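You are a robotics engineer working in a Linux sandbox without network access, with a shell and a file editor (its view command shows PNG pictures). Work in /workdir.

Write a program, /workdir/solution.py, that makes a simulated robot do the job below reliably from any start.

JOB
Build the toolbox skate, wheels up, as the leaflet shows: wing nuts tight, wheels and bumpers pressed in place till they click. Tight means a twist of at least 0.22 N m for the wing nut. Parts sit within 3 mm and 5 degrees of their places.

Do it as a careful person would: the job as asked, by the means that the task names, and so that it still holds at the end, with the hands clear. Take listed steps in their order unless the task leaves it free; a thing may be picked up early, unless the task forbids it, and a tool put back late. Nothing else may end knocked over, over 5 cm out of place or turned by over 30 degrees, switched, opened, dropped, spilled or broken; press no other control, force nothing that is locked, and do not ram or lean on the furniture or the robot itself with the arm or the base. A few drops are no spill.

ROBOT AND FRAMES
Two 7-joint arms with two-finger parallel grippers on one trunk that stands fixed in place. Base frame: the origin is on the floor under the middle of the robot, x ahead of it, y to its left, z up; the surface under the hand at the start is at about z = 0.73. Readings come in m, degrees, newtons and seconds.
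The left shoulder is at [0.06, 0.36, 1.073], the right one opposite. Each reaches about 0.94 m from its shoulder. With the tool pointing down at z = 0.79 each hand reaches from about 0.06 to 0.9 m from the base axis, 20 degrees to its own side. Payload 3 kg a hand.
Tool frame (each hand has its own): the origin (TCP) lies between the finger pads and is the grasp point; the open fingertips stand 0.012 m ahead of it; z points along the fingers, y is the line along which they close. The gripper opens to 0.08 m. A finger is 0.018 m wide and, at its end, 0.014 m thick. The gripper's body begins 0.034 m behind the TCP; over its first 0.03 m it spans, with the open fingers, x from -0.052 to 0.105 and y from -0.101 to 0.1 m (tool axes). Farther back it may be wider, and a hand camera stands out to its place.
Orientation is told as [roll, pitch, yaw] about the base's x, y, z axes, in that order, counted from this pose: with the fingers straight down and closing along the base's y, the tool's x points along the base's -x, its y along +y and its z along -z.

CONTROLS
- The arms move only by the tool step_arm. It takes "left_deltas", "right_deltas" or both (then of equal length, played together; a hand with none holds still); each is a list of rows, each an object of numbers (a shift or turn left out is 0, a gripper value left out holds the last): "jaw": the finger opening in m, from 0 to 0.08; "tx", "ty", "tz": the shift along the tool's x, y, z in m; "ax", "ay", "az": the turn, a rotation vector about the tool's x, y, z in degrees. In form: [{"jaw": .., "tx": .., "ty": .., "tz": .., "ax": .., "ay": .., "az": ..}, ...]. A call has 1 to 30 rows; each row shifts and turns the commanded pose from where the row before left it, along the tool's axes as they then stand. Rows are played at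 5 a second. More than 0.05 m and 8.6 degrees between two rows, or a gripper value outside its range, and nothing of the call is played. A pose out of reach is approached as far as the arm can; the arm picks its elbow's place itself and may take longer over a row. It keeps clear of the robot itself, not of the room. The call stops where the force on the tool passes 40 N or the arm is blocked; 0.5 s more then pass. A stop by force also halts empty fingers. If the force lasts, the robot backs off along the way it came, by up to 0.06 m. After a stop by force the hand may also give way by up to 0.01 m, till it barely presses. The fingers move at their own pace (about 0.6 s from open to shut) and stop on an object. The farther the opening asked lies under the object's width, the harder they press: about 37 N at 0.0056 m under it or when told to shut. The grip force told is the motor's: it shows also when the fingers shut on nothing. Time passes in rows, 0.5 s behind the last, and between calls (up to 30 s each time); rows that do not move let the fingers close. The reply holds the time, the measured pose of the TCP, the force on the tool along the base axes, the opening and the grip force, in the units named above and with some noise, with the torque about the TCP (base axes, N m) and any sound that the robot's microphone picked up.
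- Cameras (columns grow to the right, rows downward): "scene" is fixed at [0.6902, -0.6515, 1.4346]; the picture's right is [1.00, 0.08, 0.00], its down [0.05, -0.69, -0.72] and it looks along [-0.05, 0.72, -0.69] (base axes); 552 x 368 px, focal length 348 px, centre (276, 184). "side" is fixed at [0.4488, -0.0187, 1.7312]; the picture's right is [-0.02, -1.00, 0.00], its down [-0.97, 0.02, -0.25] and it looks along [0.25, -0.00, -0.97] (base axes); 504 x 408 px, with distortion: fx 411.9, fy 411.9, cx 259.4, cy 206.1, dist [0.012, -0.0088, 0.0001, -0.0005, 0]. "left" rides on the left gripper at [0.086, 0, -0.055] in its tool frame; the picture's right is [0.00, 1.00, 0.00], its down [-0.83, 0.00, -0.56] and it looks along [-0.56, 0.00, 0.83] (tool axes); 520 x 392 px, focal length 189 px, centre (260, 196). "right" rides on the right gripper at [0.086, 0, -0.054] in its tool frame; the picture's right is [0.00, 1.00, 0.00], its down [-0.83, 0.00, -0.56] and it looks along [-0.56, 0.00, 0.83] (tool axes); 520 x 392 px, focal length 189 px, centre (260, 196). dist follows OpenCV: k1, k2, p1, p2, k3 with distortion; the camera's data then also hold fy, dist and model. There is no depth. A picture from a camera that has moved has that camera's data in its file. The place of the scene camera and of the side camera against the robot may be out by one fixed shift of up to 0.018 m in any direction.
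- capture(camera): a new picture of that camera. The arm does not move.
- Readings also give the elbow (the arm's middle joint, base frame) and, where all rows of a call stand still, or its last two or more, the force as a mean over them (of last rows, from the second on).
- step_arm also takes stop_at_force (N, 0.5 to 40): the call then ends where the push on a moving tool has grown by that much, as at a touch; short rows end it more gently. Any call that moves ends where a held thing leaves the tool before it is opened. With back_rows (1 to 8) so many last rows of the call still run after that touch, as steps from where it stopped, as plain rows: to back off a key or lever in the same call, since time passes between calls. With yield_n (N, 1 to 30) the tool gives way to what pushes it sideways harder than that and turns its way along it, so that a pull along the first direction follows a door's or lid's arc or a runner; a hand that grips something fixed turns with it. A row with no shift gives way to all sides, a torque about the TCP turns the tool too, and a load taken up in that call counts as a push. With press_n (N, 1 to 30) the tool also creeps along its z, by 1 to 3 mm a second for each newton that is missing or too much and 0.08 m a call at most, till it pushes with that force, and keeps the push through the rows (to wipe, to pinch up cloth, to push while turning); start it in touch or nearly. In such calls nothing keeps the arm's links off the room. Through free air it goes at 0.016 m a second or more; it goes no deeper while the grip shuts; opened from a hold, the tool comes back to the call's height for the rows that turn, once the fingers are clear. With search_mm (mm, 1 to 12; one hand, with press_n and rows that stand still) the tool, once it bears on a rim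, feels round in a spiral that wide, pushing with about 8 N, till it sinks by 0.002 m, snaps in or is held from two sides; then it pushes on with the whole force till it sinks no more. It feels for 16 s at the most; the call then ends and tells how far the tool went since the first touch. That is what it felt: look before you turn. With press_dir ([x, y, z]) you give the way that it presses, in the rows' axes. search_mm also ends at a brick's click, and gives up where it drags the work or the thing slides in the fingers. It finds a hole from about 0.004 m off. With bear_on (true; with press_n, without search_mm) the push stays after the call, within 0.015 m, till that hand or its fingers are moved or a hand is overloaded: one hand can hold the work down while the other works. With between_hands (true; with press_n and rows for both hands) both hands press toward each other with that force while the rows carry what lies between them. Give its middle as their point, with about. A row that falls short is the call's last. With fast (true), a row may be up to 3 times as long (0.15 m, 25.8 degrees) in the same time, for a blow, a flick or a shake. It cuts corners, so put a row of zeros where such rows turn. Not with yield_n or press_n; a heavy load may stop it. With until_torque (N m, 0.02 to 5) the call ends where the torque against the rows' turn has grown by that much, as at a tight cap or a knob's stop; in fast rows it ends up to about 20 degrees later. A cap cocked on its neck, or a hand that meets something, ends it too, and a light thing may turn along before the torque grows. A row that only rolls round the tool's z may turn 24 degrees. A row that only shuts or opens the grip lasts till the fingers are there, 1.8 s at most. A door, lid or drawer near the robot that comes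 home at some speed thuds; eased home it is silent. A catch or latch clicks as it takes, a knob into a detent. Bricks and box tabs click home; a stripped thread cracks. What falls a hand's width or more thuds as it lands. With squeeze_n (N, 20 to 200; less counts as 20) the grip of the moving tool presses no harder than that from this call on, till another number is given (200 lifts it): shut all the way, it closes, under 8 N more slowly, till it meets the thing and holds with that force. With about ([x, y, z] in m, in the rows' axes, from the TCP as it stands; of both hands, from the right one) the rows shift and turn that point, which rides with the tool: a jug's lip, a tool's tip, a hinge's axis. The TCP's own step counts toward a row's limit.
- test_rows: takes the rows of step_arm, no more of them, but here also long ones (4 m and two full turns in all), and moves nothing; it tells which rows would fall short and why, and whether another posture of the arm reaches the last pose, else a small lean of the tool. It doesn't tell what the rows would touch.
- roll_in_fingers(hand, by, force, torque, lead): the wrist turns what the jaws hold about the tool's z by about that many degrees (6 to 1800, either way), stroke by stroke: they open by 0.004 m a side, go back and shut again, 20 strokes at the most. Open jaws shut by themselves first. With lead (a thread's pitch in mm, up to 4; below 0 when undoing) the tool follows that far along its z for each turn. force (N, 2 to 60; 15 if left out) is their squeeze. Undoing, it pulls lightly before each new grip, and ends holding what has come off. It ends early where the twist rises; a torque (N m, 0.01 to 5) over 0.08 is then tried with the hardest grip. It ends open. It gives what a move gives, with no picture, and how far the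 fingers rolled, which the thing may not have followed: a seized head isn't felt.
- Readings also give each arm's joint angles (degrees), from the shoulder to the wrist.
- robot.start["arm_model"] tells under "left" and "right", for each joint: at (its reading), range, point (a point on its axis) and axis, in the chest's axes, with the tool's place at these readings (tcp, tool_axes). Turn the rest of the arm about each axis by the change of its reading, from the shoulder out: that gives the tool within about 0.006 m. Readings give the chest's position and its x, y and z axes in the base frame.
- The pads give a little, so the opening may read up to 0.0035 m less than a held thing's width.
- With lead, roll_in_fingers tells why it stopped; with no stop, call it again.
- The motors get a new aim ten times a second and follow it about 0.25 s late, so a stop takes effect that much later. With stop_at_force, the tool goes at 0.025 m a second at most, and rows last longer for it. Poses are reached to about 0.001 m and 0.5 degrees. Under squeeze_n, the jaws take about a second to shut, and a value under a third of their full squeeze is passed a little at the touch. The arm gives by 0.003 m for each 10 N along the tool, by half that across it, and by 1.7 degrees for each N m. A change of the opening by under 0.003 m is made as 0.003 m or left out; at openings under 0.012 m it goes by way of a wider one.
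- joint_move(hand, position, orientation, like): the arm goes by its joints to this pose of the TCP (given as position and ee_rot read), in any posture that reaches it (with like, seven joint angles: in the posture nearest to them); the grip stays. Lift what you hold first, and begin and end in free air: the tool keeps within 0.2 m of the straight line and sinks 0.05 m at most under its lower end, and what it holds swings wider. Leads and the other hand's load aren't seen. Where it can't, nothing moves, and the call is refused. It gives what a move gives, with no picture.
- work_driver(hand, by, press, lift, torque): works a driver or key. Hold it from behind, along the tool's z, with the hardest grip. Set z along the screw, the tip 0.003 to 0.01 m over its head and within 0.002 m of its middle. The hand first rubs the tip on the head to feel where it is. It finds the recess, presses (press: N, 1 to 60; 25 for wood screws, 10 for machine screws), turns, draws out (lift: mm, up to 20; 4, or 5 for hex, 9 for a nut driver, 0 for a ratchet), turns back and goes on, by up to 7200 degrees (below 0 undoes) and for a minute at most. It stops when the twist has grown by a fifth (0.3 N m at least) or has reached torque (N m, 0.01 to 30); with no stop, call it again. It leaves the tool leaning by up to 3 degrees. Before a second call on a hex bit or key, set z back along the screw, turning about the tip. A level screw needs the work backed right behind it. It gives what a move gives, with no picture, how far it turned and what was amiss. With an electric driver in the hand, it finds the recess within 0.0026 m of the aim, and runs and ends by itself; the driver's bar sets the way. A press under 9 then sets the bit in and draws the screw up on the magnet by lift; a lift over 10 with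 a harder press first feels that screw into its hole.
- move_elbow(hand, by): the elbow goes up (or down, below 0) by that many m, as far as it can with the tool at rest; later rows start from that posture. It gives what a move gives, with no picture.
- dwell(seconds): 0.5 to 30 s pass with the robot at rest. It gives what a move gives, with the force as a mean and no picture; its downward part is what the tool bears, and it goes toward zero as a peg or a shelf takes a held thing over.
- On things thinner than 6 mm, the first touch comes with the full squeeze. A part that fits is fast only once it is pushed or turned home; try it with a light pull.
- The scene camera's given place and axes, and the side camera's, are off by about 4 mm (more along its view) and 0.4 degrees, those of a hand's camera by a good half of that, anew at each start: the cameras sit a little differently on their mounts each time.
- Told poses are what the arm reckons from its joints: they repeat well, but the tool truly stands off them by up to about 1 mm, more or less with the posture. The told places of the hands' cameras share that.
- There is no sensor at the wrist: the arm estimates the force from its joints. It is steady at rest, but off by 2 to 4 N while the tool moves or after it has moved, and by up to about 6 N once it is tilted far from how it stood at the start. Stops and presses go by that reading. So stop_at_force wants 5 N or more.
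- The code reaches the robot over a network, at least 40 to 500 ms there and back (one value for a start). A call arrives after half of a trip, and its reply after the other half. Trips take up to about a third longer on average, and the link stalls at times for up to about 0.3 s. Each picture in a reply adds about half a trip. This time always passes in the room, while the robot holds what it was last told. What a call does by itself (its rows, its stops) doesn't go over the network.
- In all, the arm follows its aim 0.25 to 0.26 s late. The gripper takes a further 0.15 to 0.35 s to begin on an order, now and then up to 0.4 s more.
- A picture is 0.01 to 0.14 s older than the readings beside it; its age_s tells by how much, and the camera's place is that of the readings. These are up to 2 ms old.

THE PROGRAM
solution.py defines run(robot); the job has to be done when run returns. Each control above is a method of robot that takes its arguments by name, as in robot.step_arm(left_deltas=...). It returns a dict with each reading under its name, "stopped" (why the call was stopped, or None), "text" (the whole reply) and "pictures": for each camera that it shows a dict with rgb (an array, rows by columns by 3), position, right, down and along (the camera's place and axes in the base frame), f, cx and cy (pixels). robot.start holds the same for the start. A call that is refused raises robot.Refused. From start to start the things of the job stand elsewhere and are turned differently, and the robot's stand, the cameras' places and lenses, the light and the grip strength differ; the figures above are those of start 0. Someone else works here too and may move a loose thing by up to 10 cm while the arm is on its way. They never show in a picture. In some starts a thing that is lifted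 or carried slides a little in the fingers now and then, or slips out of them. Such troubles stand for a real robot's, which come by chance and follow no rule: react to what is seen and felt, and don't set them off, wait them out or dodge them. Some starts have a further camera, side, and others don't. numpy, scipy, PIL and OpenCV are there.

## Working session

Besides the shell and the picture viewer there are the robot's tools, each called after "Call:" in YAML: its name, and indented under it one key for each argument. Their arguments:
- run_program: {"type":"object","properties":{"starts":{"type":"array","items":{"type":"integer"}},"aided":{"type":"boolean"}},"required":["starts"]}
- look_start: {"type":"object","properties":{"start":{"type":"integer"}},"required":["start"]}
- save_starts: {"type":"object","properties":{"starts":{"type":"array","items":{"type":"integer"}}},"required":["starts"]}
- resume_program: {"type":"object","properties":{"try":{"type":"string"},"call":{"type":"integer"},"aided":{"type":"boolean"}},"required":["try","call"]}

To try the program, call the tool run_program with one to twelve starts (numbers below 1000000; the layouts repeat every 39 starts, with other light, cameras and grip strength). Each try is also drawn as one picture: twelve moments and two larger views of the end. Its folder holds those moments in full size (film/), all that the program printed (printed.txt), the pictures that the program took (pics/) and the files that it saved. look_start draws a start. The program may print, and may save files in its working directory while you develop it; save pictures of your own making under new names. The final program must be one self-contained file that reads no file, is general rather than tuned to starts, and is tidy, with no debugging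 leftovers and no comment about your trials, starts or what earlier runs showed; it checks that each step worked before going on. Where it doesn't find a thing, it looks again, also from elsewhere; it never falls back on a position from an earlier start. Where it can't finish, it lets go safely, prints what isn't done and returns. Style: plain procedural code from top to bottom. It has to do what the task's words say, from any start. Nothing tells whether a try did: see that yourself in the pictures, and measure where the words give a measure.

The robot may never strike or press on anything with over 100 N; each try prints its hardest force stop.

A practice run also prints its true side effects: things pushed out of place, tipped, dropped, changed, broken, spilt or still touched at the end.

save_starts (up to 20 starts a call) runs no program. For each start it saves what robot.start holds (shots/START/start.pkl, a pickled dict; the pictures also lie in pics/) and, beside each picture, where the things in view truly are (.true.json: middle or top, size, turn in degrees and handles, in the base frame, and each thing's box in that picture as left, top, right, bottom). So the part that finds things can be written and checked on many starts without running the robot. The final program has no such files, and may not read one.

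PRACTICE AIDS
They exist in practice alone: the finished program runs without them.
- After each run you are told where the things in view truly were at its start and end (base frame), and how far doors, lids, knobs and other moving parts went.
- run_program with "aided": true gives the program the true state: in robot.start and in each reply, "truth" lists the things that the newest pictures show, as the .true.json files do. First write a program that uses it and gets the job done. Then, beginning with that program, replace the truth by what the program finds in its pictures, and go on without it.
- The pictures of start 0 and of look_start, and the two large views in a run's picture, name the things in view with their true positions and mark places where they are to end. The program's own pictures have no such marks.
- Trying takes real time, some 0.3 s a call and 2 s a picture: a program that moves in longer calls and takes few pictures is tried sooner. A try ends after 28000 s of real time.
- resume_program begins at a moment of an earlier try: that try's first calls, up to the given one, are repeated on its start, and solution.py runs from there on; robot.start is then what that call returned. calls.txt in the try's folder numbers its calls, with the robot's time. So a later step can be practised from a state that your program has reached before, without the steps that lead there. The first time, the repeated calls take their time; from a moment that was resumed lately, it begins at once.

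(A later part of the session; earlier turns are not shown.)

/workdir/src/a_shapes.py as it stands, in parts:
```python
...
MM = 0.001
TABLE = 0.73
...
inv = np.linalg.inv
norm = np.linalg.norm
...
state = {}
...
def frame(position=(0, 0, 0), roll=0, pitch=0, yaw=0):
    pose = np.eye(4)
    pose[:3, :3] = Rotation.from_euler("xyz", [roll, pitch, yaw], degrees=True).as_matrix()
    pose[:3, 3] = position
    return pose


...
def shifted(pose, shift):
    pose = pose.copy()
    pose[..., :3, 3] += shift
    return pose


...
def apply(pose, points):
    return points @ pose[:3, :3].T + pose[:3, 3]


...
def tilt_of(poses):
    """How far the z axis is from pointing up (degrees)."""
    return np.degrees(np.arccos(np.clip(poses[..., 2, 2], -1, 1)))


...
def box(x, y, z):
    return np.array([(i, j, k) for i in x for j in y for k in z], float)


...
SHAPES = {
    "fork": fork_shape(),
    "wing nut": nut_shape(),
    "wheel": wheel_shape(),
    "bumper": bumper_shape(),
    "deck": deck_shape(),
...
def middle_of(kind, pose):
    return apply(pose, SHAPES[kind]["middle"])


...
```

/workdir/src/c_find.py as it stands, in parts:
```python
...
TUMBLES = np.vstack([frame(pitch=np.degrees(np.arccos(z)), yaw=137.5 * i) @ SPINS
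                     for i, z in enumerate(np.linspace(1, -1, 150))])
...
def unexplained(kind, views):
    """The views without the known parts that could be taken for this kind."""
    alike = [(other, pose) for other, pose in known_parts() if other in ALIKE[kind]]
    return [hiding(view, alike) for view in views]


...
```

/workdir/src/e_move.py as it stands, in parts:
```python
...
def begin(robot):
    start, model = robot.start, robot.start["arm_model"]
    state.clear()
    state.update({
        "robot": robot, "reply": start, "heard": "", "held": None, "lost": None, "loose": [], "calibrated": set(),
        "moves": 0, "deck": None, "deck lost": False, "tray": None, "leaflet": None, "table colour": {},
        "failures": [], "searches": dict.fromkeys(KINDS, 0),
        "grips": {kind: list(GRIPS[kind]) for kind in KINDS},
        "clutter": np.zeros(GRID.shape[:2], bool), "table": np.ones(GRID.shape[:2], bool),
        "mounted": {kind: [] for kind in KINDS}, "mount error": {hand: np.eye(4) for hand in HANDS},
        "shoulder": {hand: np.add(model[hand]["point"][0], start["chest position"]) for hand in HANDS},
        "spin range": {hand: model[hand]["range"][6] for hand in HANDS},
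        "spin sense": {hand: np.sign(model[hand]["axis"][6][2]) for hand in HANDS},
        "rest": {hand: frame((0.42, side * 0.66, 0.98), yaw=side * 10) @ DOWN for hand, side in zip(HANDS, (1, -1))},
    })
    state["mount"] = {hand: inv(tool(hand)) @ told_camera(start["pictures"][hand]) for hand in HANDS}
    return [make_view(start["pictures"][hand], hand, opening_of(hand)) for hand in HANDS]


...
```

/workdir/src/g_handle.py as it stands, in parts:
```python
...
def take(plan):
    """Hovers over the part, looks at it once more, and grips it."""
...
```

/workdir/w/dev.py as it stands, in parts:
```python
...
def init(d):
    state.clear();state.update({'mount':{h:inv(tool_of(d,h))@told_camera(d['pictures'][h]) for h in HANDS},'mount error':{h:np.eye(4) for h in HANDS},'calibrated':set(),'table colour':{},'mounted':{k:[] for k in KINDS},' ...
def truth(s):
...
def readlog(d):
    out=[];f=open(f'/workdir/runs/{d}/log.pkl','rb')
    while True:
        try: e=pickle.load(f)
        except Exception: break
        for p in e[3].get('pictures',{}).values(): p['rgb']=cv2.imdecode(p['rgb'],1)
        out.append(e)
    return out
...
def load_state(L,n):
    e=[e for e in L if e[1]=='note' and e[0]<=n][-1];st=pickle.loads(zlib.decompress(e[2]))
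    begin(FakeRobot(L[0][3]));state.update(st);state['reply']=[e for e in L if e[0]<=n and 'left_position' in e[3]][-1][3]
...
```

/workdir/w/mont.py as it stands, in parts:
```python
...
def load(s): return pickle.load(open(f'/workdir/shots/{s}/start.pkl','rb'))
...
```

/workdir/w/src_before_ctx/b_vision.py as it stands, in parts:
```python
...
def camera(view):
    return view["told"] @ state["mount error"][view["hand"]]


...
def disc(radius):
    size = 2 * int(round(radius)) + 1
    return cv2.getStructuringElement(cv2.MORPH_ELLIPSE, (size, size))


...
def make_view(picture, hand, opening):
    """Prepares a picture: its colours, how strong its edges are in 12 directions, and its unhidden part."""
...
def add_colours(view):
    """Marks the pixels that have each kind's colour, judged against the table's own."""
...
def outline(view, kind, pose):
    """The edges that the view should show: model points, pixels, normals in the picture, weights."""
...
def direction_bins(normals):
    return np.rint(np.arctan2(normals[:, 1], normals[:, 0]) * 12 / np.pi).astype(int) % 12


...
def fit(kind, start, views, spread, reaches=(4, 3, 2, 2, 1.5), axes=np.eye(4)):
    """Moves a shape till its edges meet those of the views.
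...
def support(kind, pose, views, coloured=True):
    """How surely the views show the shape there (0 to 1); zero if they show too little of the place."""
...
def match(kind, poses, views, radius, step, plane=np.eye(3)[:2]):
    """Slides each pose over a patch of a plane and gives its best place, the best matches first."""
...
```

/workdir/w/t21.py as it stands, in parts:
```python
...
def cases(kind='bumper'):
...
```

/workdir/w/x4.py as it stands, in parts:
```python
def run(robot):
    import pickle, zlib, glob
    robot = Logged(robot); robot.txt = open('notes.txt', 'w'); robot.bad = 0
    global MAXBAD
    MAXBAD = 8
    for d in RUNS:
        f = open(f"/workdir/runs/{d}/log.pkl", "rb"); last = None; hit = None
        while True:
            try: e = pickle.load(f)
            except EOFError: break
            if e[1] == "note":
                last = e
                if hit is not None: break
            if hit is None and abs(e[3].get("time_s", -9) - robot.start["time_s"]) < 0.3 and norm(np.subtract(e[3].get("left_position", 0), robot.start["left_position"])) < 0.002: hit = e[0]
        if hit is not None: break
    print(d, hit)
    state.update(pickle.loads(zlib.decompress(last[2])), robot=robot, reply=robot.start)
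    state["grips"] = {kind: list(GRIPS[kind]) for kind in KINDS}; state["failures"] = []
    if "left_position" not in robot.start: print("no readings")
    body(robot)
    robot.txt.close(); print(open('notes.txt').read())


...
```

View /workdir/w/m.png

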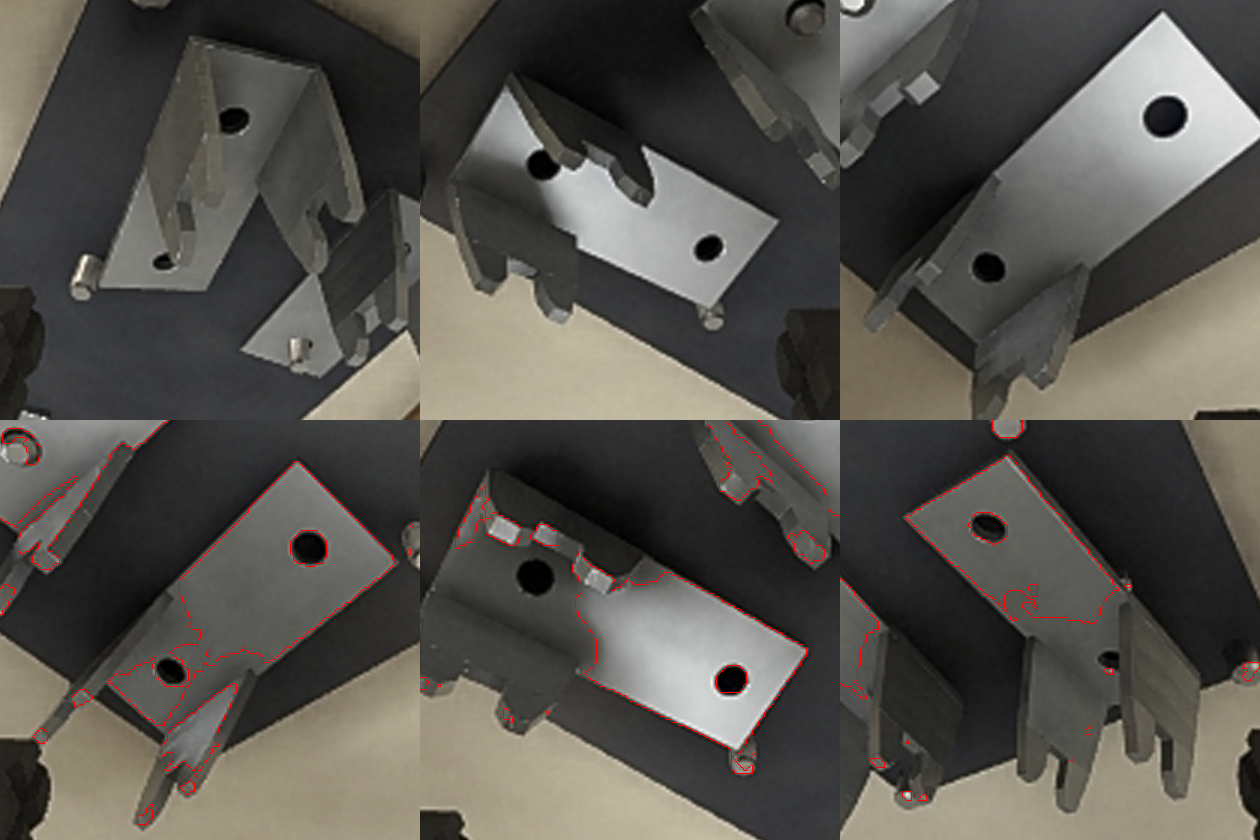

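```bash
cd /workdir/w; cat > collect.py <<'E'
exec(open('dev.py').read())
import re
out=[]
for f in sorted(glob.glob('/workdir/runs/*/notes.txt')):
    d=f.split('/')[-2]
    if int(d[:3])<14 or not os.path.exists(f.replace('notes.txt','log.pkl')): continue
    lines=open(f).read().split('\n');cases=[];spot=None
    for l in lines:
        m=re.match(r'(\d+) \d+s spot (.*?) \[(.*?)\] ([\d.]+)',l)
        if m: spot=(int(m[1]),m[2],np.array(list(map(float,m[3].split()))))
        m=re.match(r'(\d+) \d+s tumbled ([\d.]+) ([\d.]+) \[(.*?)\] ([\d.]+)',l)
        if m and spot: cases.append((spot,int(m[1]),float(m[2]),float(m[3]),m[4],m[5]))
    if not cases: continue
    try:
        L=readlog(d)
        if 'arm_model' not in L[0][3]: continue
    except Exception as e: print(d,e);continue
    for (n0,kind,sp),n1,a,b,at,tilt in cases:
        if max(a,b)<0.12: continue
        try:
            load_state(L,n0)
            caps=[e for e in L if e[1]=='capture' and n0<e[0]<=n1][-3:]
            raw=[]
            for e in caps:
                h=e[2]['camera'];raw.append((h,e[3]['pictures'][h]))
            st={k:v for k,v in state.items() if k not in('robot','reply','grips','bare')}
            out.append(dict(run=d,n=n1,kind=kind,spot=sp,rest=a,tumb=b,raw=raw,state=zlib.compress(pickle.dumps(st))))
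            print(d,n1,kind,sp,a,b,at,tilt,len(raw))
        except Exception as e: print(d,n1,'ERR',e)
pickle.dump(out,open('cases.pkl','wb'))
E
python collect.py 2>&1 | tail -120
```

```text
014_start2 97 fork [0.935 0.28  0.738] 0.63 0.16 938.1 256.3 753.5 98.43 3
014_start2 130 fork [0.933 0.28  0.738] 0.65 0.18 957.6 280.6 756.6 74.80 3
014_start3 106 fork [0.995 0.307 0.738] 0.58 0.16 997.7 306.7 750.6 84.73 3
014_start3 133 fork [0.965 0.285 0.738] 0.26 0.13 986.6 306.9 740.2 140.90 3
014_start3 139 fork [1.01  0.32  0.738] 0.58 0.15 999.0 298.1 740.3 111.84 3
014_start3 165 fork [0.978 0.292 0.738] 0.61 0.15 998.9 308.5 752.6 4.19 3
014_start3 190 fork [0.965 0.287 0.738] 0.27 0.15 992.1 311.9 755.1 24.37 3
014_start3 197 fork [1.    0.31  0.738] 0.6 0.17 1003.0 313.6 748.0 7.81 3
014_start3 221 fork [1.008 0.322 0.738] 0.61 0.15 999.0 318.3 750.8 63.64 3
014_start3 247 fork [0.993 0.305 0.738] 0.59 0.17 1000.2 303.6 748.6 82.64 3
014_start5 68 fork [0.818 0.405 0.738] 0.47 0.14 798.9 425.7 730.2 63.09 3
014_start56 148 wing nut [0.548 0.035 0.739] 0.23 0.8 551.4 35.2 758.9 0.58 3
014_start63 102 wing nut [ 0.76  -0.443  0.739] 0.67 0.71 759.6 -444.6 740.3 0.54 3
014_start66 213 wing nut [ 0.685 -0.115  0.739] 0.33 0.51 686.1 -114.4 754.3 17.42 3
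015_start116 106 wing nut [ 0.605 -0.065  0.739] 0.34 0.79 602.9 -65.0 754.1 0.20 3
015_start80 279 wing nut [0.74  0.08  0.739] 0.23 0.69 737.4 76.5 738.9 88.22 3
015_start80 535 bumper [ 0.58  -0.173  0.737] 0.74 0.85 580.4 -169.7 747.1 1.01 3
015_start82 143 wing nut [ 0.603 -0.063  0.739] 0.46 0.83 604.4 -64.4 750.7 0.95 3
015_start88 88 wing nut [0.4   0.097 0.739] 0.72 0.73 400.4 96.8 740.0 0.50 3
015_start88 299 wing nut [ 0.555 -0.118  0.739] 0.38 0.77 554.4 -116.6 752.4 1.17 3
016_start125 129 fork [ 0.815 -0.035  0.738] 0.03 0.24 784.5 -59.3 769.9 126.16 3
016_start125 137 fork [ 0.778 -0.055  0.738] 0.22 0.2 757.9 -77.5 765.0 33.31 3
016_start125 143 fork [ 0.748 -0.085  0.738] 0.18 0.21 748.0 -78.1 754.5 154.97 3
016_start125 149 fork [0.288 0.012 0.738] 0.15 0.06 250.3 -3.8 760.2 95.80 3
016_start125 175 fork [ 0.783 -0.053  0.738] 0.14 0.26 774.7 -60.1 757.3 129.43 3
016_start125 182 fork [ 0.818 -0.03   0.738] 0.06 0.16 766.4 -57.8 743.8 148.28 3
016_start125 195 fork [ 0.75  -0.083  0.738] 0.25 0.2 755.8 -79.3 755.0 83.67 3
016_start125 223 fork [ 0.805 -0.035  0.738] 0.07 0.19 746.0 -69.2 752.4 74.16 3
016_start125 230 fork [ 0.74  -0.088  0.738] 0.14 0.18 749.1 -67.3 752.7 147.95 3
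016_start125 237 fork [ 0.77  -0.058  0.738] 0.08 0.24 754.6 -84.3 761.2 83.53 3
016_start125 261 fork [ 0.798 -0.048  0.738] 0.27 0.2 757.7 -62.4 767.0 18.02 3
016_start125 276 fork [0.288 0.03  0.738] 0.15 0.07 260.0 11.9 771.6 8.68 3
016_start125 282 fork [ 0.288 -0.013  0.738] 0.14 0.11 273.1 -17.2 748.3 146.82 3
016_start125 295 fork [ 0.748 -0.093  0.738] 0.21 0.23 752.3 -78.6 757.4 173.31 3
016_start125 319 fork [ 0.29  -0.013  0.738] 0.16 0.25 278.3 15.8 769.6 132.18 3
016_start125 333 fork [ 0.77  -0.058  0.738] 0.27 0.25 784.8 -71.9 772.3 46.10 3
016_start125 339 fork [ 0.805 -0.035  0.738] 0.06 0.21 781.7 -54.5 772.1 86.70 3
016_start125 363 fork [ 0.753 -0.083  0.738] 0.28 0.24 754.0 -80.1 757.3 86.86 3
016_start125 371 fork [ 0.785 -0.055  0.738] 0.22 0.19 761.8 -64.9 770.4 27.91 3
016_start125 378 fork [ 0.825 -0.043  0.738] 0.06 0.27 779.5 -38.4 770.6 128.44 3
016_start125 409 fork [ 0.745 -0.088  0.738] 0.2 0.22 748.2 -70.0 770.3 95.46 3
016_start125 416 fork [ 0.825 -0.025  0.738] 0.07 0.12 859.9 -39.8 811.1 70.76 3
016_start125 423 fork [ 0.79  -0.048  0.738] 0.29 0.19 744.3 -86.6 763.2 142.71 3
016_start125 429 fork [ 0.288 -0.053  0.738] 0.15 0.13 268.5 -52.8 779.3 97.70 3
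016_start128 74 fork [ 0.528 -0.01   0.738] 0.13 0.1 517.5 17.4 759.4 34.16 3
016_start128 80 fork [ 0.488 -0.023  0.738] 0.15 0.16 462.4 -23.6 757.1 172.51 3
016_start128 86 fork [ 0.583 -0.018  0.738] 0.16 0.1 563.5 -68.7 787.6 110.06 3
016_start128 100 fork [0.828 0.39  0.738] 0.32 0.11 840.3 353.2 757.5 17.48 3
016_start128 107 fork [0.805 0.355 0.738] 0.31 0.14 820.8 338.2 748.1 102.62 3
016_start128 114 fork [0.845 0.342 0.738] 0.2 0.13 839.7 341.1 757.3 111.05 3
016_start128 144 fork [0.475 0.275 0.738] 0.77 0.18 485.0 264.2 756.2 18.75 3
026_start128 219 wing nut [ 0.65  -0.143  0.739] 0.21 0.71 651.8 -139.3 738.8 89.67 3
026_start128 240 wing nut [0.415 0.097 0.739] 0.25 0.72 417.0 97.0 737.8 127.04 3
026_start128 257 wing nut [ 0.573 -0.045  0.739] 0.01 0.23 557.5 -15.4 762.9 40.84 3
026_start128 263 wing nut [0.398 0.11  0.739] 0.21 0.72 395.4 112.4 739.2 88.34 3
026_start128 285 wing nut [0.438 0.102 0.739] 0.24 0.69 441.9 103.2 738.9 89.72 3
026_start128 316 wing nut [0.435 0.155 0.739] 0.72 0.73 434.0 155.3 740.0 2.17 3
026_start139 180 wing nut [ 0.46  -0.12   0.739] 0.26 0.76 460.9 -116.5 738.1 89.75 3
026_start139 249 wing nut [ 0.41  -0.105  0.739] 0.24 0.76 407.5 -103.2 738.2 90.51 3
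026_start139 275 wing nut [ 0.413 -0.12   0.739] 0.26 0.77 411.6 -123.2 737.0 126.48 3
026_start139 297 wing nut [0.408 0.152 0.739] 0.27 0.77 411.2 151.3 738.5 90.96 3
026_start139 312 wing nut [0.398 0.182 0.739] 0.26 0.76 401.0 181.4 738.2 90.16 3
026_start142 101 wing nut [ 0.575 -0.13   0.739] 0.2 0.71 569.6 -133.2 748.3 136.07 3
026_start142 279 wing nut [ 0.535 -0.518  0.739] 0.16 0.15 544.1 -533.9 736.9 104.92 3
026_start142 286 wing nut [ 0.538 -0.575  0.739] 0.17 0.13 541.2 -555.7 742.3 124.63 3
026_start142 292 wing nut [ 0.533 -0.56   0.739] 0.14 0.17 536.9 -552.9 735.9 82.37 3
026_start142 298 wing nut [ 0.53  -0.543  0.739] 0.12 0.12 538.7 -551.4 741.3 137.34 3
026_start142 305 wing nut [0.735 0.06  0.739] 0.05 0.12 739.6 58.1 849.2 92.48 3
026_start142 311 wing nut [ 0.608 -0.51   0.739] 0.15 0.16 599.4 -530.3 737.1 81.47 3
026_start142 317 wing nut [ 0.575 -0.13   0.739] 0.16 0.69 569.6 -132.9 748.6 134.43 3
026_start142 342 wing nut [ 0.54  -0.513  0.739] 0.18 0.27 533.5 -524.7 737.9 84.97 3
026_start142 349 wing nut [ 0.735 -0.178  0.739] 0.08 0.13 752.3 -167.5 748.0 114.09 3
026_start142 355 wing nut [ 0.593 -0.53   0.739] 0.14 0.21 609.8 -525.9 737.2 86.55 3
026_start142 361 wing nut [ 0.6   -0.515  0.739] 0.23 0.36 601.8 -520.9 733.1 65.62 3
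026_start142 368 wing nut [ 0.608 -0.568  0.739] 0.16 0.15 612.1 -554.3 749.9 131.52 3
026_start142 389 wing nut [ 0.775 -0.16   0.739] 0.09 0.13 752.6 -170.5 761.1 86.87 3
026_start142 414 wing nut [ 0.54  -0.513  0.739] 0.19 0.23 533.1 -528.9 735.7 90.31 3
026_start142 420 wing nut [ 0.595 -0.53   0.739] 0.15 0.32 599.1 -523.2 732.6 70.26 3
026_start142 426 wing nut [ 0.595 -0.568  0.739] 0.16 0.27 607.6 -572.2 737.0 93.71 3
026_start142 432 wing nut [ 0.603 -0.515  0.739] 0.21 0.31 605.0 -520.5 734.8 62.17 3
026_start142 438 wing nut [ 0.595 -0.55   0.739] 0.11 0.19 607.7 -559.4 742.1 91.91 3
026_start142 444 wing nut [ 0.53  -0.525  0.739] 0.18 0.33 534.3 -523.6 732.0 71.22 3
026_start142 450 wing nut [ 0.57  -0.13   0.739] 0.2 0.7 569.5 -133.0 748.5 133.00 3
026_start142 469 wing nut [ 0.395 -0.043  0.739] 0.25 0.65 392.3 -41.8 738.6 89.87 3
026_start142 589 wing nut [ 0.543 -0.115  0.739] 0.36 0.76 545.1 -117.1 751.7 1.18 3
026_start143 86 wing nut [ 0.575 -0.065  0.739] 0.31 0.74 570.9 -65.0 752.9 11.77 3
026_start145 82 fork [0.735 0.432 0.738] 0.73 0.2 738.0 420.8 740.5 155.51 3
031_start139 18 ERR 'left'
031_start139 36 ERR 'left'
033_start128 25 ERR 'left'
038_start147 99 fork [0.538 0.125 0.738] 0.4 0.38 541.2 94.3 754.6 9.34 3
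038_start147 105 fork [0.543 0.082 0.738] 0.74 0.16 551.9 92.0 746.7 115.77 3
038_start150 98 fork [0.41  0.085 0.738] 0.66 0.29 419.8 79.8 756.1 10.44 3
038_start150 112 fork [ 0.348 -0.143  0.738] 0.34 0.4 345.9 -177.8 751.2 3.21 3
040_start161 251 wing nut [0.413 0.075 0.739] 0.61 0.61 412.1 77.6 740.1 2.76 3
040_start163 74 fork [ 0.553 -0.028  0.738] 0.76 0.24 554.9 -51.6 755.3 2.61 3
040_start166 46 fork [0.575 0.067 0.738] 0.29 0.17 590.7 37.1 758.8 78.97 3
040_start166 52 fork [0.575 0.025 0.738] 0.22 0.19 591.9 30.8 763.3 77.90 3
040_start166 59 fork [ 0.563 -0.015  0.738] 0.16 0.21 595.0 40.8 752.9 170.67 3
040_start166 110 fork [0.573 0.075 0.738] 0.26 0.21 596.9 37.6 750.4 159.55 3
040_start166 116 fork [0.573 0.032 0.738] 0.26 0.22 594.5 36.0 757.0 78.57 3
040_start166 139 fork [0.573 0.032 0.738] 0.29 0.22 561.6 47.8 751.8 84.00 3
040_start166 145 fork [0.57  0.075 0.738] 0.27 0.25 595.2 20.8 762.7 101.75 3
040_start166 168 fork [0.568 0.04  0.738] 0.27 0.23 596.3 29.6 754.7 170.45 3
040_start166 183 fork [0.568 0.082 0.738] 0.2 0.26 592.4 37.5 763.0 112.08 3
040_start166 190 fork [ 0.58  -0.     0.738] 0.2 0.26 592.7 42.7 749.4 97.98 3
040_start166 222 fork [0.575 0.027 0.738] 0.22 0.2 595.6 25.3 746.6 173.16 3
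040_start166 228 fork [0.58  0.07  0.738] 0.34 0.22 599.0 40.8 751.0 113.49 3
040_start166 259 fork [0.568 0.04  0.738] 0.29 0.26 595.6 21.0 760.8 105.97 3
040_start166 273 fork [0.565 0.082 0.738] 0.22 0.21 593.4 31.4 755.7 105.00 3
040_start166 287 fork [ 0.568 -0.003  0.738] 0.14 0.12 581.4 43.5 750.1 119.68 3
040_start166 326 fork [0.57  0.035 0.738] 0.3 0.24 594.2 36.4 755.2 113.64 3
040_start166 332 fork [0.568 0.077 0.738] 0.29 0.3 595.0 30.5 757.7 171.26 3
040_start166 338 fork [0.533 0.055 0.738] 0.07 0.22 568.8 45.7 744.6 167.24 3
040_start166 353 fork [ 0.565 -0.008  0.738] 0.15 0.23 595.4 37.0 757.3 170.37 3
040_start166 379 fork [0.575 0.035 0.738] 0.22 0.21 595.9 34.1 747.7 170.96 3
040_start172 359 wheel [0.505 0.21  0.75 ] 0.89 0.33 500.0 214.6 759.8 97.05 3
040_start175 183 wing nut [ 0.465 -0.143  0.739] 0.23 0.75 468.1 -138.8 738.6 89.97 3
```

```bash
cd /workdir/w; cat > t41.py <<'E'
exec(open('dev.py').read())
cases=pickle.load(open('cases.pkl','rb'))
def setup(c):
    state.clear();state.update(pickle.loads(zlib.decompress(c['state'])))
    vs=[]
    for h,p in c['raw']:
        v=make_view(p,h,.08);v['rgb']=p['rgb'];add_colours(v);vs.append(v)
    if c['kind']=='fork': state['loose']=[p for p in state['loose'] if norm(middle_of(p['kind'],p['pose'])-c['spot'])>.05]
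    return unexplained(c['kind'],vs)
def match2(kind, poses, views, shifts, soft, npts=60):
    images=[np.array([cv2.GaussianBlur(cv2.dilate(np.minimum(e,150)*v['clear'],disc(soft)),(0,0),0.8*soft) for e in v['edges']]) for v in views]
    found=[]
    for pose in poses:
        total,weight=0,0
        for view,image in zip(views,images):
            points,_,normals,weights=outline(view,kind,pose)
            some=slice(0,None,1+len(points)//npts)
            to_camera=inv(camera(view))
            moved=apply(to_camera@pose,points[some]).astype(np.float32)+(shifts@to_camera[:3,:3].T).astype(np.float32)[:,None]
            z=np.float32(view['f'])/np.maximum(moved[...,2],0.005)
            c=np.clip(moved[...,0]*z+np.float32(view['centre'][0]+.5),0,519).astype(np.int32);r=np.clip(moved[...,1]*z+np.float32(view['centre'][1]+.5),0,391).astype(np.int32)
            at=r*520+c
            seen=view['clear'].take(at)
            weights=(weights[some]/(weights[some].sum()+1e-9)).astype(np.float32)
            total=total+(image.take(at+direction_bins(normals[some]).astype(np.int32)*520*392)*seen)@weights
            weight=weight+seen@weights
        scores=total/(weight+0.15*len(views))
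        found.append((scores.max(),shifted(pose,shifts[scores.argmax()])))
    return sorted(found,key=lambda i:-i[0])
def lying(kind,hmax):
    com={'fork':np.array([-17,0,10])*MM,'wheel':np.zeros(3)}[kind];out=[]
    for t in (TUMBLES if kind=='fork' else TUMBLES[:75*24]):
        low=apply(t,SHAPES[kind]['corners'])[:,2].min();m=apply(t,SHAPES[kind]['middle'])
        if apply(t,com)[2]-low<hmax*MM: out.append(shifted(t,(-m[0],-m[1],-low)))
    return np.array(out)
if __name__=='__main__':
    soft=int(sys.argv[1]);pick=sys.argv[2:]
    for c in cases:
        if c['kind']!='fork' or not any(p==f"{c['run']}:{c['n']}" for p in pick): continue
        vs=setup(c);t=time.time();kind=c['kind']
        P=shifted(lying(kind,27),np.r_[c['spot'][:2],TABLE])
        ticks=np.arange(-44,45,4)*MM
        shifts=box(ticks,ticks,(-1*MM,7*MM));shifts=shifts[norm(shifts[:,:2],axis=1)<.046]
        F=match2(kind,P,vs,shifts,soft);t1=time.time()-t
        fits=[fit(kind,p,vs,(5,5,5,12,12,12),(10,8,6,4,3,2,2,1.5)) for _,p in F[:30]]
        S=[support(kind,p,vs,False) for p in fits];i=int(np.argmax(S));p=fits[i]
        print(c['run'],c['n'],len(P),'old',c['rest'],c['tumb'],'edge %.2f col %.2f'%(S[i],support(kind,p,vs)),'rank',[k for k,s in enumerate(S) if s>S[i]-.04],(middle_of(kind,p)*1000).round(),'tilt %.0f'%tilt_of(p),'t %.0f %.0f'%(t1,time.time()-t),flush=True)
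E
C="040_start166:46 040_start166:52 040_start166:110 040_start166:168 040_start166:190 016_start125:137 016_start125:143 016_start125:175 016_start125:333 014_start3:133 038_start147:99 038_start150:112 016_start128:100 026_start145:82"
(python t41.py 4 $C > o1.txt &  python t41.py 7 $C > o2.txt; wait); cat o1.txt o2.txt
```

```text
014_start3 133 427 old 0.26 0.13 edge 0.78 col 0.60 rank [0, 1, 2, 3, 4, 13] [997. 306. 752.] tilt 0 t 2 5
016_start125 137 427 old 0.22 0.2 edge 0.80 col 0.74 rank [0, 1] [753. -75. 778.] tilt 37 t 2 4
016_start125 143 427 old 0.18 0.21 edge 0.79 col 0.71 rank [0, 1] [753. -76. 778.] tilt 37 t 2 4
016_start125 175 427 old 0.14 0.26 edge 0.72 col 0.45 rank [0, 1] [753. -76. 778.] tilt 37 t 2 4
016_start125 333 427 old 0.27 0.25 edge 0.79 col 0.66 rank [0, 1] [754. -76. 777.] tilt 36 t 2 4
016_start128 100 427 old 0.32 0.11 edge 0.43 col 0.32 rank [0, 1] [810. 372. 751.] tilt 1 t 2 4
026_start145 82 427 old 0.73 0.2 edge 0.77 col 0.74 rank [0, 1, 3, 5, 7, 9, 13, 18] [733. 415. 753.] tilt 0 t 2 4
038_start147 99 427 old 0.4 0.38 edge 0.73 col 0.72 rank [0, 1, 4, 6, 7, 21] [539.  94. 753.] tilt 0 t 2 4
038_start150 112 427 old 0.34 0.4 edge 0.80 col 0.80 rank [0, 1, 2, 3, 4, 5, 6, 7, 8, 13, 14, 27] [ 345. -183.  752.] tilt 1 t 2 5
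040_start166 46 427 old 0.29 0.17 edge 0.83 col 0.67 rank [0, 1, 3, 5] [573.  50. 765.] tilt 15 t 2 4
040_start166 52 427 old 0.22 0.19 edge 0.84 col 0.56 rank [0, 1, 2, 3, 4, 9] [574.  50. 765.] tilt 15 t 2 4
040_start166 110 427 old 0.26 0.21 edge 0.80 col 0.75 rank [0, 1, 2, 3, 4, 14] [573.  50. 765.] tilt 15 t 2 4
040_start166 168 427 old 0.27 0.23 edge 0.80 col 0.76 rank [0, 1, 2, 3, 4, 6, 15, 25] [574.  50. 765.] tilt 15 t 2 4
040_start166 190 427 old 0.2 0.26 edge 0.72 col 0.72 rank [0, 1, 5, 7] [573.  49. 765.] tilt 15 t 2 4
014_start3 133 427 old 0.26 0.13 edge 0.78 col 0.60 rank [0, 1, 2, 3, 4, 9, 17] [997. 306. 752.] tilt 0 t 2 5
016_start125 137 427 old 0.22 0.2 edge 0.80 col 0.74 rank [0, 1] [753. -75. 778.] tilt 37 t 2 4
016_start125 143 427 old 0.18 0.21 edge 0.79 col 0.71 rank [0, 1] [753. -76. 778.] tilt 37 t 2 4
016_start125 175 427 old 0.14 0.26 edge 0.72 col 0.47 rank [2] [753. -76. 778.] tilt 37 t 2 5
016_start125 333 427 old 0.27 0.25 edge 0.79 col 0.66 rank [0, 1, 24] [754. -76. 777.] tilt 36 t 2 4
016_start128 100 427 old 0.32 0.11 edge 0.43 col 0.32 rank [0, 1] [810. 372. 751.] tilt 1 t 2 5
026_start145 82 427 old 0.73 0.2 edge 0.77 col 0.74 rank [0, 1, 2, 3, 4, 5, 7, 10, 15] [733. 415. 752.] tilt 0 t 2 4
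038_start147 99 427 old 0.4 0.38 edge 0.73 col 0.72 rank [0, 2, 5, 6, 10] [539.  94. 753.] tilt 0 t 2 4
038_start150 112 427 old 0.34 0.4 edge 0.80 col 0.80 rank [0, 1, 2, 3, 4, 5, 6, 7, 9, 10, 14, 20] [ 345. -183.  752.] tilt 1 t 2 4
040_start166 46 427 old 0.29 0.17 edge 0.83 col 0.67 rank [0, 1, 3, 4, 5, 7, 13] [573.  50. 765.] tilt 15 t 2 4
040_start166 52 427 old 0.22 0.19 edge 0.84 col 0.56 rank [0, 1, 2, 3, 4, 6, 9, 10] [574.  50. 765.] tilt 15 t 2 5
040_start166 110 427 old 0.26 0.21 edge 0.80 col 0.75 rank [0, 1, 2, 3, 4, 5] [573.  50. 765.] tilt 15 t 2 4
040_start166 168 427 old 0.27 0.23 edge 0.80 col 0.76 rank [0, 1, 2, 3, 4, 6, 18] [574.  50. 765.] tilt 15 t 2 5
040_start166 190 427 old 0.2 0.26 edge 0.72 col 0.72 rank [0, 1, 3, 4, 6] [573.  49. 765.] tilt 15 t 2 4
```

```bash
cd /workdir/w; cat > t42.py <<'E'
exec(open('t41.py').read().split("if __name__")[0])
def lying2(kind):
    turns=TUMBLES[:1800] if kind in('wheel','bumper') else TUMBLES
    if kind in('wheel','bumper'):
        turns=np.array([frame(pitch=p,yaw=y) for p in range(0,91,10) for y in range(0,360,15 if p>20 else 45 if p else 360)])
    if kind=='wing nut': turns=np.array([frame(yaw=y)@frame(pitch=np.degrees(np.arccos(z)))@frame(yaw=137.5*i) for i,z in enumerate(np.linspace(1,-1,50)) for y in range(0,360,20)])
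    if kind=='fork': turns=np.array([frame(yaw=y)@frame(pitch=np.degrees(np.arccos(z)))@frame(yaw=137.5*i) for i,z in enumerate(np.linspace(1,-1,100)) for y in range(0,360,15)])
    out=[]
    for t in turns:
        low=apply(t,SHAPES[kind]['corners'])[:,2].min();m=apply(t,SHAPES[kind]['middle'])
        out.append(shifted(t,(-m[0],-m[1],-low)))
    return np.array(out)
kinds=sys.argv[1].split(',');pick=sys.argv[2:]
for c in cases:
    if c['kind'] not in kinds or (pick and not any(p==f"{c['run']}:{c['n']}" for p in pick)) or (c['kind']=='wing nut' and c['tumb']<.3): continue
    vs=setup(c);t=time.time();kind=c['kind']
    P=shifted(lying2(kind),np.r_[c['spot'][:2],TABLE])
    radius,step,soft={'fork':(44,4,4),'wing nut':(12,3,3),'wheel':(24,3,3),'bumper':(12,3,3)}[kind]
    ticks=np.arange(-radius,radius+1,step)*MM
    shifts=box(ticks,ticks,np.arange(0,25 if kind!='fork' else 16,2*step if kind=='fork' else 4)*MM);shifts=shifts[norm(shifts[:,:2],axis=1)<(radius+2)*MM]
    F=match2(kind,P,vs,shifts,soft);t1=time.time()-t
    fits=[fit(kind,p,vs,(5,5,5,12,12,12),(10,8,6,4,3,2,2,1.5) if kind=='fork' else (8,6,4,3,2,2,1.5)) for _,p in F[:20]]
    S=[support(kind,p,vs) for p in fits];i=int(np.argmax(S));p=fits[i]
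    print(c['run'],c['n'],kind,len(P),'old',c['rest'],c['tumb'],'new %.2f'%(S[i]),'rank',[k for k,s in enumerate(S) if s>S[i]-.04][:5],(middle_of(kind,p)*1000).round(),'tilt %.0f'%tilt_of(p),'t %.0f %.0f'%(t1,time.time()-t),flush=True)
E
C="040_start166:46 040_start166:52 040_start166:110 040_start166:59 040_start166:287 016_start125:137 016_start125:129 016_start125:175 016_start125:333 014_start3:133 038_start147:99 038_start150:112 016_start128:100 016_start128:107 016_start128:80 014_start5:68"
(python t42.py "wing nut,wheel,bumper" > o1.txt &  python t42.py fork $C > o2.txt; wait); cat o1.txt o2.txt
```

```text
014_start56 148 wing nut 900 old 0.23 0.8 new 0.80 rank [0, 1, 2, 3, 4] [551.  35. 759.] tilt 1 t 2 3
014_start63 102 wing nut 900 old 0.67 0.71 new 0.71 rank [0, 1, 2, 3, 4] [ 760. -445.  740.] tilt 1 t 2 3
014_start66 213 wing nut 900 old 0.33 0.51 new 0.79 rank [0, 1, 2, 3, 4] [ 686. -115.  753.] tilt 0 t 2 3
015_start116 106 wing nut 900 old 0.34 0.79 new 0.80 rank [0, 1, 2, 3, 4] [603. -65. 754.] tilt 0 t 2 3
015_start80 279 wing nut 900 old 0.23 0.69 new 0.69 rank [0, 1, 2, 3, 4] [737.  77. 739.] tilt 88 t 2 3
015_start80 535 bumper 185 old 0.74 0.85 new 0.85 rank [0, 1, 2, 3, 4] [ 580. -170.  747.] tilt 1 t 0 1
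015_start82 143 wing nut 900 old 0.46 0.83 new 0.83 rank [0, 1, 2, 3, 4] [604. -64. 751.] tilt 1 t 2 3
015_start88 88 wing nut 900 old 0.72 0.73 new 0.74 rank [0, 1, 2, 3, 4] [400.  97. 740.] tilt 0 t 2 3
015_start88 299 wing nut 900 old 0.38 0.77 new 0.77 rank [0, 1, 2, 3, 4] [ 554. -117.  752.] tilt 1 t 2 3
026_start128 219 wing nut 900 old 0.21 0.71 new 0.71 rank [0, 1, 2, 3, 4] [ 652. -139.  739.] tilt 90 t 2 3
026_start128 240 wing nut 900 old 0.25 0.72 new 0.72 rank [0, 1, 2, 3, 4] [417.  97. 738.] tilt 127 t 2 3
026_start128 263 wing nut 900 old 0.21 0.72 new 0.72 rank [0, 1, 2, 3, 4] [395. 112. 739.] tilt 89 t 2 3
026_start128 285 wing nut 900 old 0.24 0.69 new 0.68 rank [0, 1, 2, 3, 4] [442. 103. 739.] tilt 90 t 2 3
026_start128 316 wing nut 900 old 0.72 0.73 new 0.73 rank [0, 1, 2, 3, 4] [434. 155. 740.] tilt 1 t 2 3
026_start139 180 wing nut 900 old 0.26 0.76 new 0.75 rank [0, 1, 2, 3, 5] [ 461. -117.  738.] tilt 90 t 2 3
026_start139 249 wing nut 900 old 0.24 0.76 new 0.76 rank [0, 1, 2, 3, 5] [ 407. -103.  738.] tilt 91 t 2 3
026_start139 275 wing nut 900 old 0.26 0.77 new 0.77 rank [0, 1, 2, 3, 4] [ 412. -123.  737.] tilt 127 t 2 3
026_start139 297 wing nut 900 old 0.27 0.77 new 0.77 rank [0, 1, 2, 3, 4] [411. 151. 739.] tilt 91 t 2 2
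026_start139 312 wing nut 900 old 0.26 0.76 new 0.77 rank [0, 1, 2, 3, 4] [401. 181. 738.] tilt 90 t 2 3
026_start142 101 wing nut 900 old 0.2 0.71 new 0.71 rank [0, 1, 2, 3, 5] [ 570. -133.  748.] tilt 135 t 2 3
026_start142 317 wing nut 900 old 0.16 0.69 new 0.02 rank [0, 1, 2, 3, 4] [ 569. -118.  745.] tilt 51 t 2 3
026_start142 361 wing nut 900 old 0.23 0.36 new 0.37 rank [0, 1, 7, 8] [ 604. -518.  738.] tilt 84 t 2 3
026_start142 420 wing nut 900 old 0.15 0.32 new 0.29 rank [1, 6] [ 600. -520.  737.] tilt 70 t 2 3
026_start142 432 wing nut 900 old 0.21 0.31 new 0.35 rank [0, 1, 2, 3, 5] [ 605. -519.  737.] tilt 81 t 2 3
026_start142 444 wing nut 900 old 0.18 0.33 new 0.34 rank [0, 1, 3, 5, 6] [ 538. -519.  737.] tilt 85 t 2 3
026_start142 450 wing nut 900 old 0.2 0.7 new 0.70 rank [0, 1, 2, 3, 4] [ 570. -133.  748.] tilt 133 t 2 3
026_start142 469 wing nut 900 old 0.25 0.65 new 0.66 rank [0, 1, 2, 3, 5] [392. -42. 739.] tilt 89 t 2 3
026_start142 589 wing nut 900 old 0.36 0.76 new 0.76 rank [0, 1, 2, 3, 4] [ 545. -117.  752.] tilt 1 t 2 3
026_start143 86 wing nut 900 old 0.31 0.74 new 0.74 rank [0, 1, 2, 3, 4] [571. -65. 753.] tilt 12 t 2 3
040_start161 251 wing nut 900 old 0.61 0.61 new 0.61 rank [0, 1, 2, 3, 4] [412.  78. 740.] tilt 1 t 2 3
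040_start172 359 wheel 185 old 0.89 0.33 new 0.90 rank [0, 1, 2, 3, 4] [499. 218. 755.] tilt 86 t 1 2
040_start175 183 wing nut 900 old 0.23 0.75 new 0.76 rank [0, 1, 2, 3, 4] [ 468. -139.  739.] tilt 90 t 2 2
014_start3 133 fork 2400 old 0.26 0.13 new 0.60 rank [0, 1, 2, 3, 19] [997. 306. 752.] tilt 0 t 12 13
014_start5 68 fork 2400 old 0.47 0.14 new 0.47 rank [0, 1, 2, 3, 4] [832. 422. 752.] tilt 0 t 12 13
016_start125 129 fork 2400 old 0.03 0.24 new 0.31 rank [0] [774. -50. 771.] tilt 131 t 12 14
016_start125 137 fork 2400 old 0.22 0.2 new 0.74 rank [0, 2] [753. -75. 778.] tilt 37 t 11 12
016_start125 175 fork 2400 old 0.14 0.26 new 0.46 rank [0] [753. -76. 778.] tilt 37 t 12 13
016_start125 333 fork 2400 old 0.27 0.25 new 0.66 rank [0, 1, 2, 8, 11] [754. -75. 777.] tilt 36 t 12 13
016_start128 80 fork 2400 old 0.15 0.16 new 0.22 rank [17, 18] [512. -22. 770.] tilt 49 t 11 12
016_start128 100 fork 2400 old 0.32 0.11 new 0.32 rank [0] [810. 372. 751.] tilt 1 t 11 12
016_start128 107 fork 2400 old 0.31 0.14 new 0.31 rank [0] [810. 373. 752.] tilt 0 t 12 13
038_start147 99 fork 2400 old 0.4 0.38 new 0.72 rank [0, 1, 2, 3, 8] [539.  94. 753.] tilt 0 t 12 14
038_start150 112 fork 2400 old 0.34 0.4 new 0.80 rank [0, 1, 2, 3, 4] [ 345. -183.  752.] tilt 1 t 12 14
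040_start166 46 fork 2400 old 0.29 0.17 new 0.67 rank [0, 1, 2, 3, 4] [573.  50. 765.] tilt 15 t 11 12
040_start166 52 fork 2400 old 0.22 0.19 new 0.56 rank [0, 1, 2, 3, 6] [574.  50. 765.] tilt 15 t 11 12
040_start166 59 fork 2400 old 0.16 0.21 new 0.32 rank [5, 11] [576.  31. 765.] tilt 15 t 12 13
040_start166 110 fork 2400 old 0.26 0.21 new 0.75 rank [0, 1, 2, 3, 12] [573.  50. 765.] tilt 15 t 12 14
040_start166 287 fork 2400 old 0.14 0.12 new 0.58 rank [3] [574.  50. 764.] tilt 15 t 13 14
```

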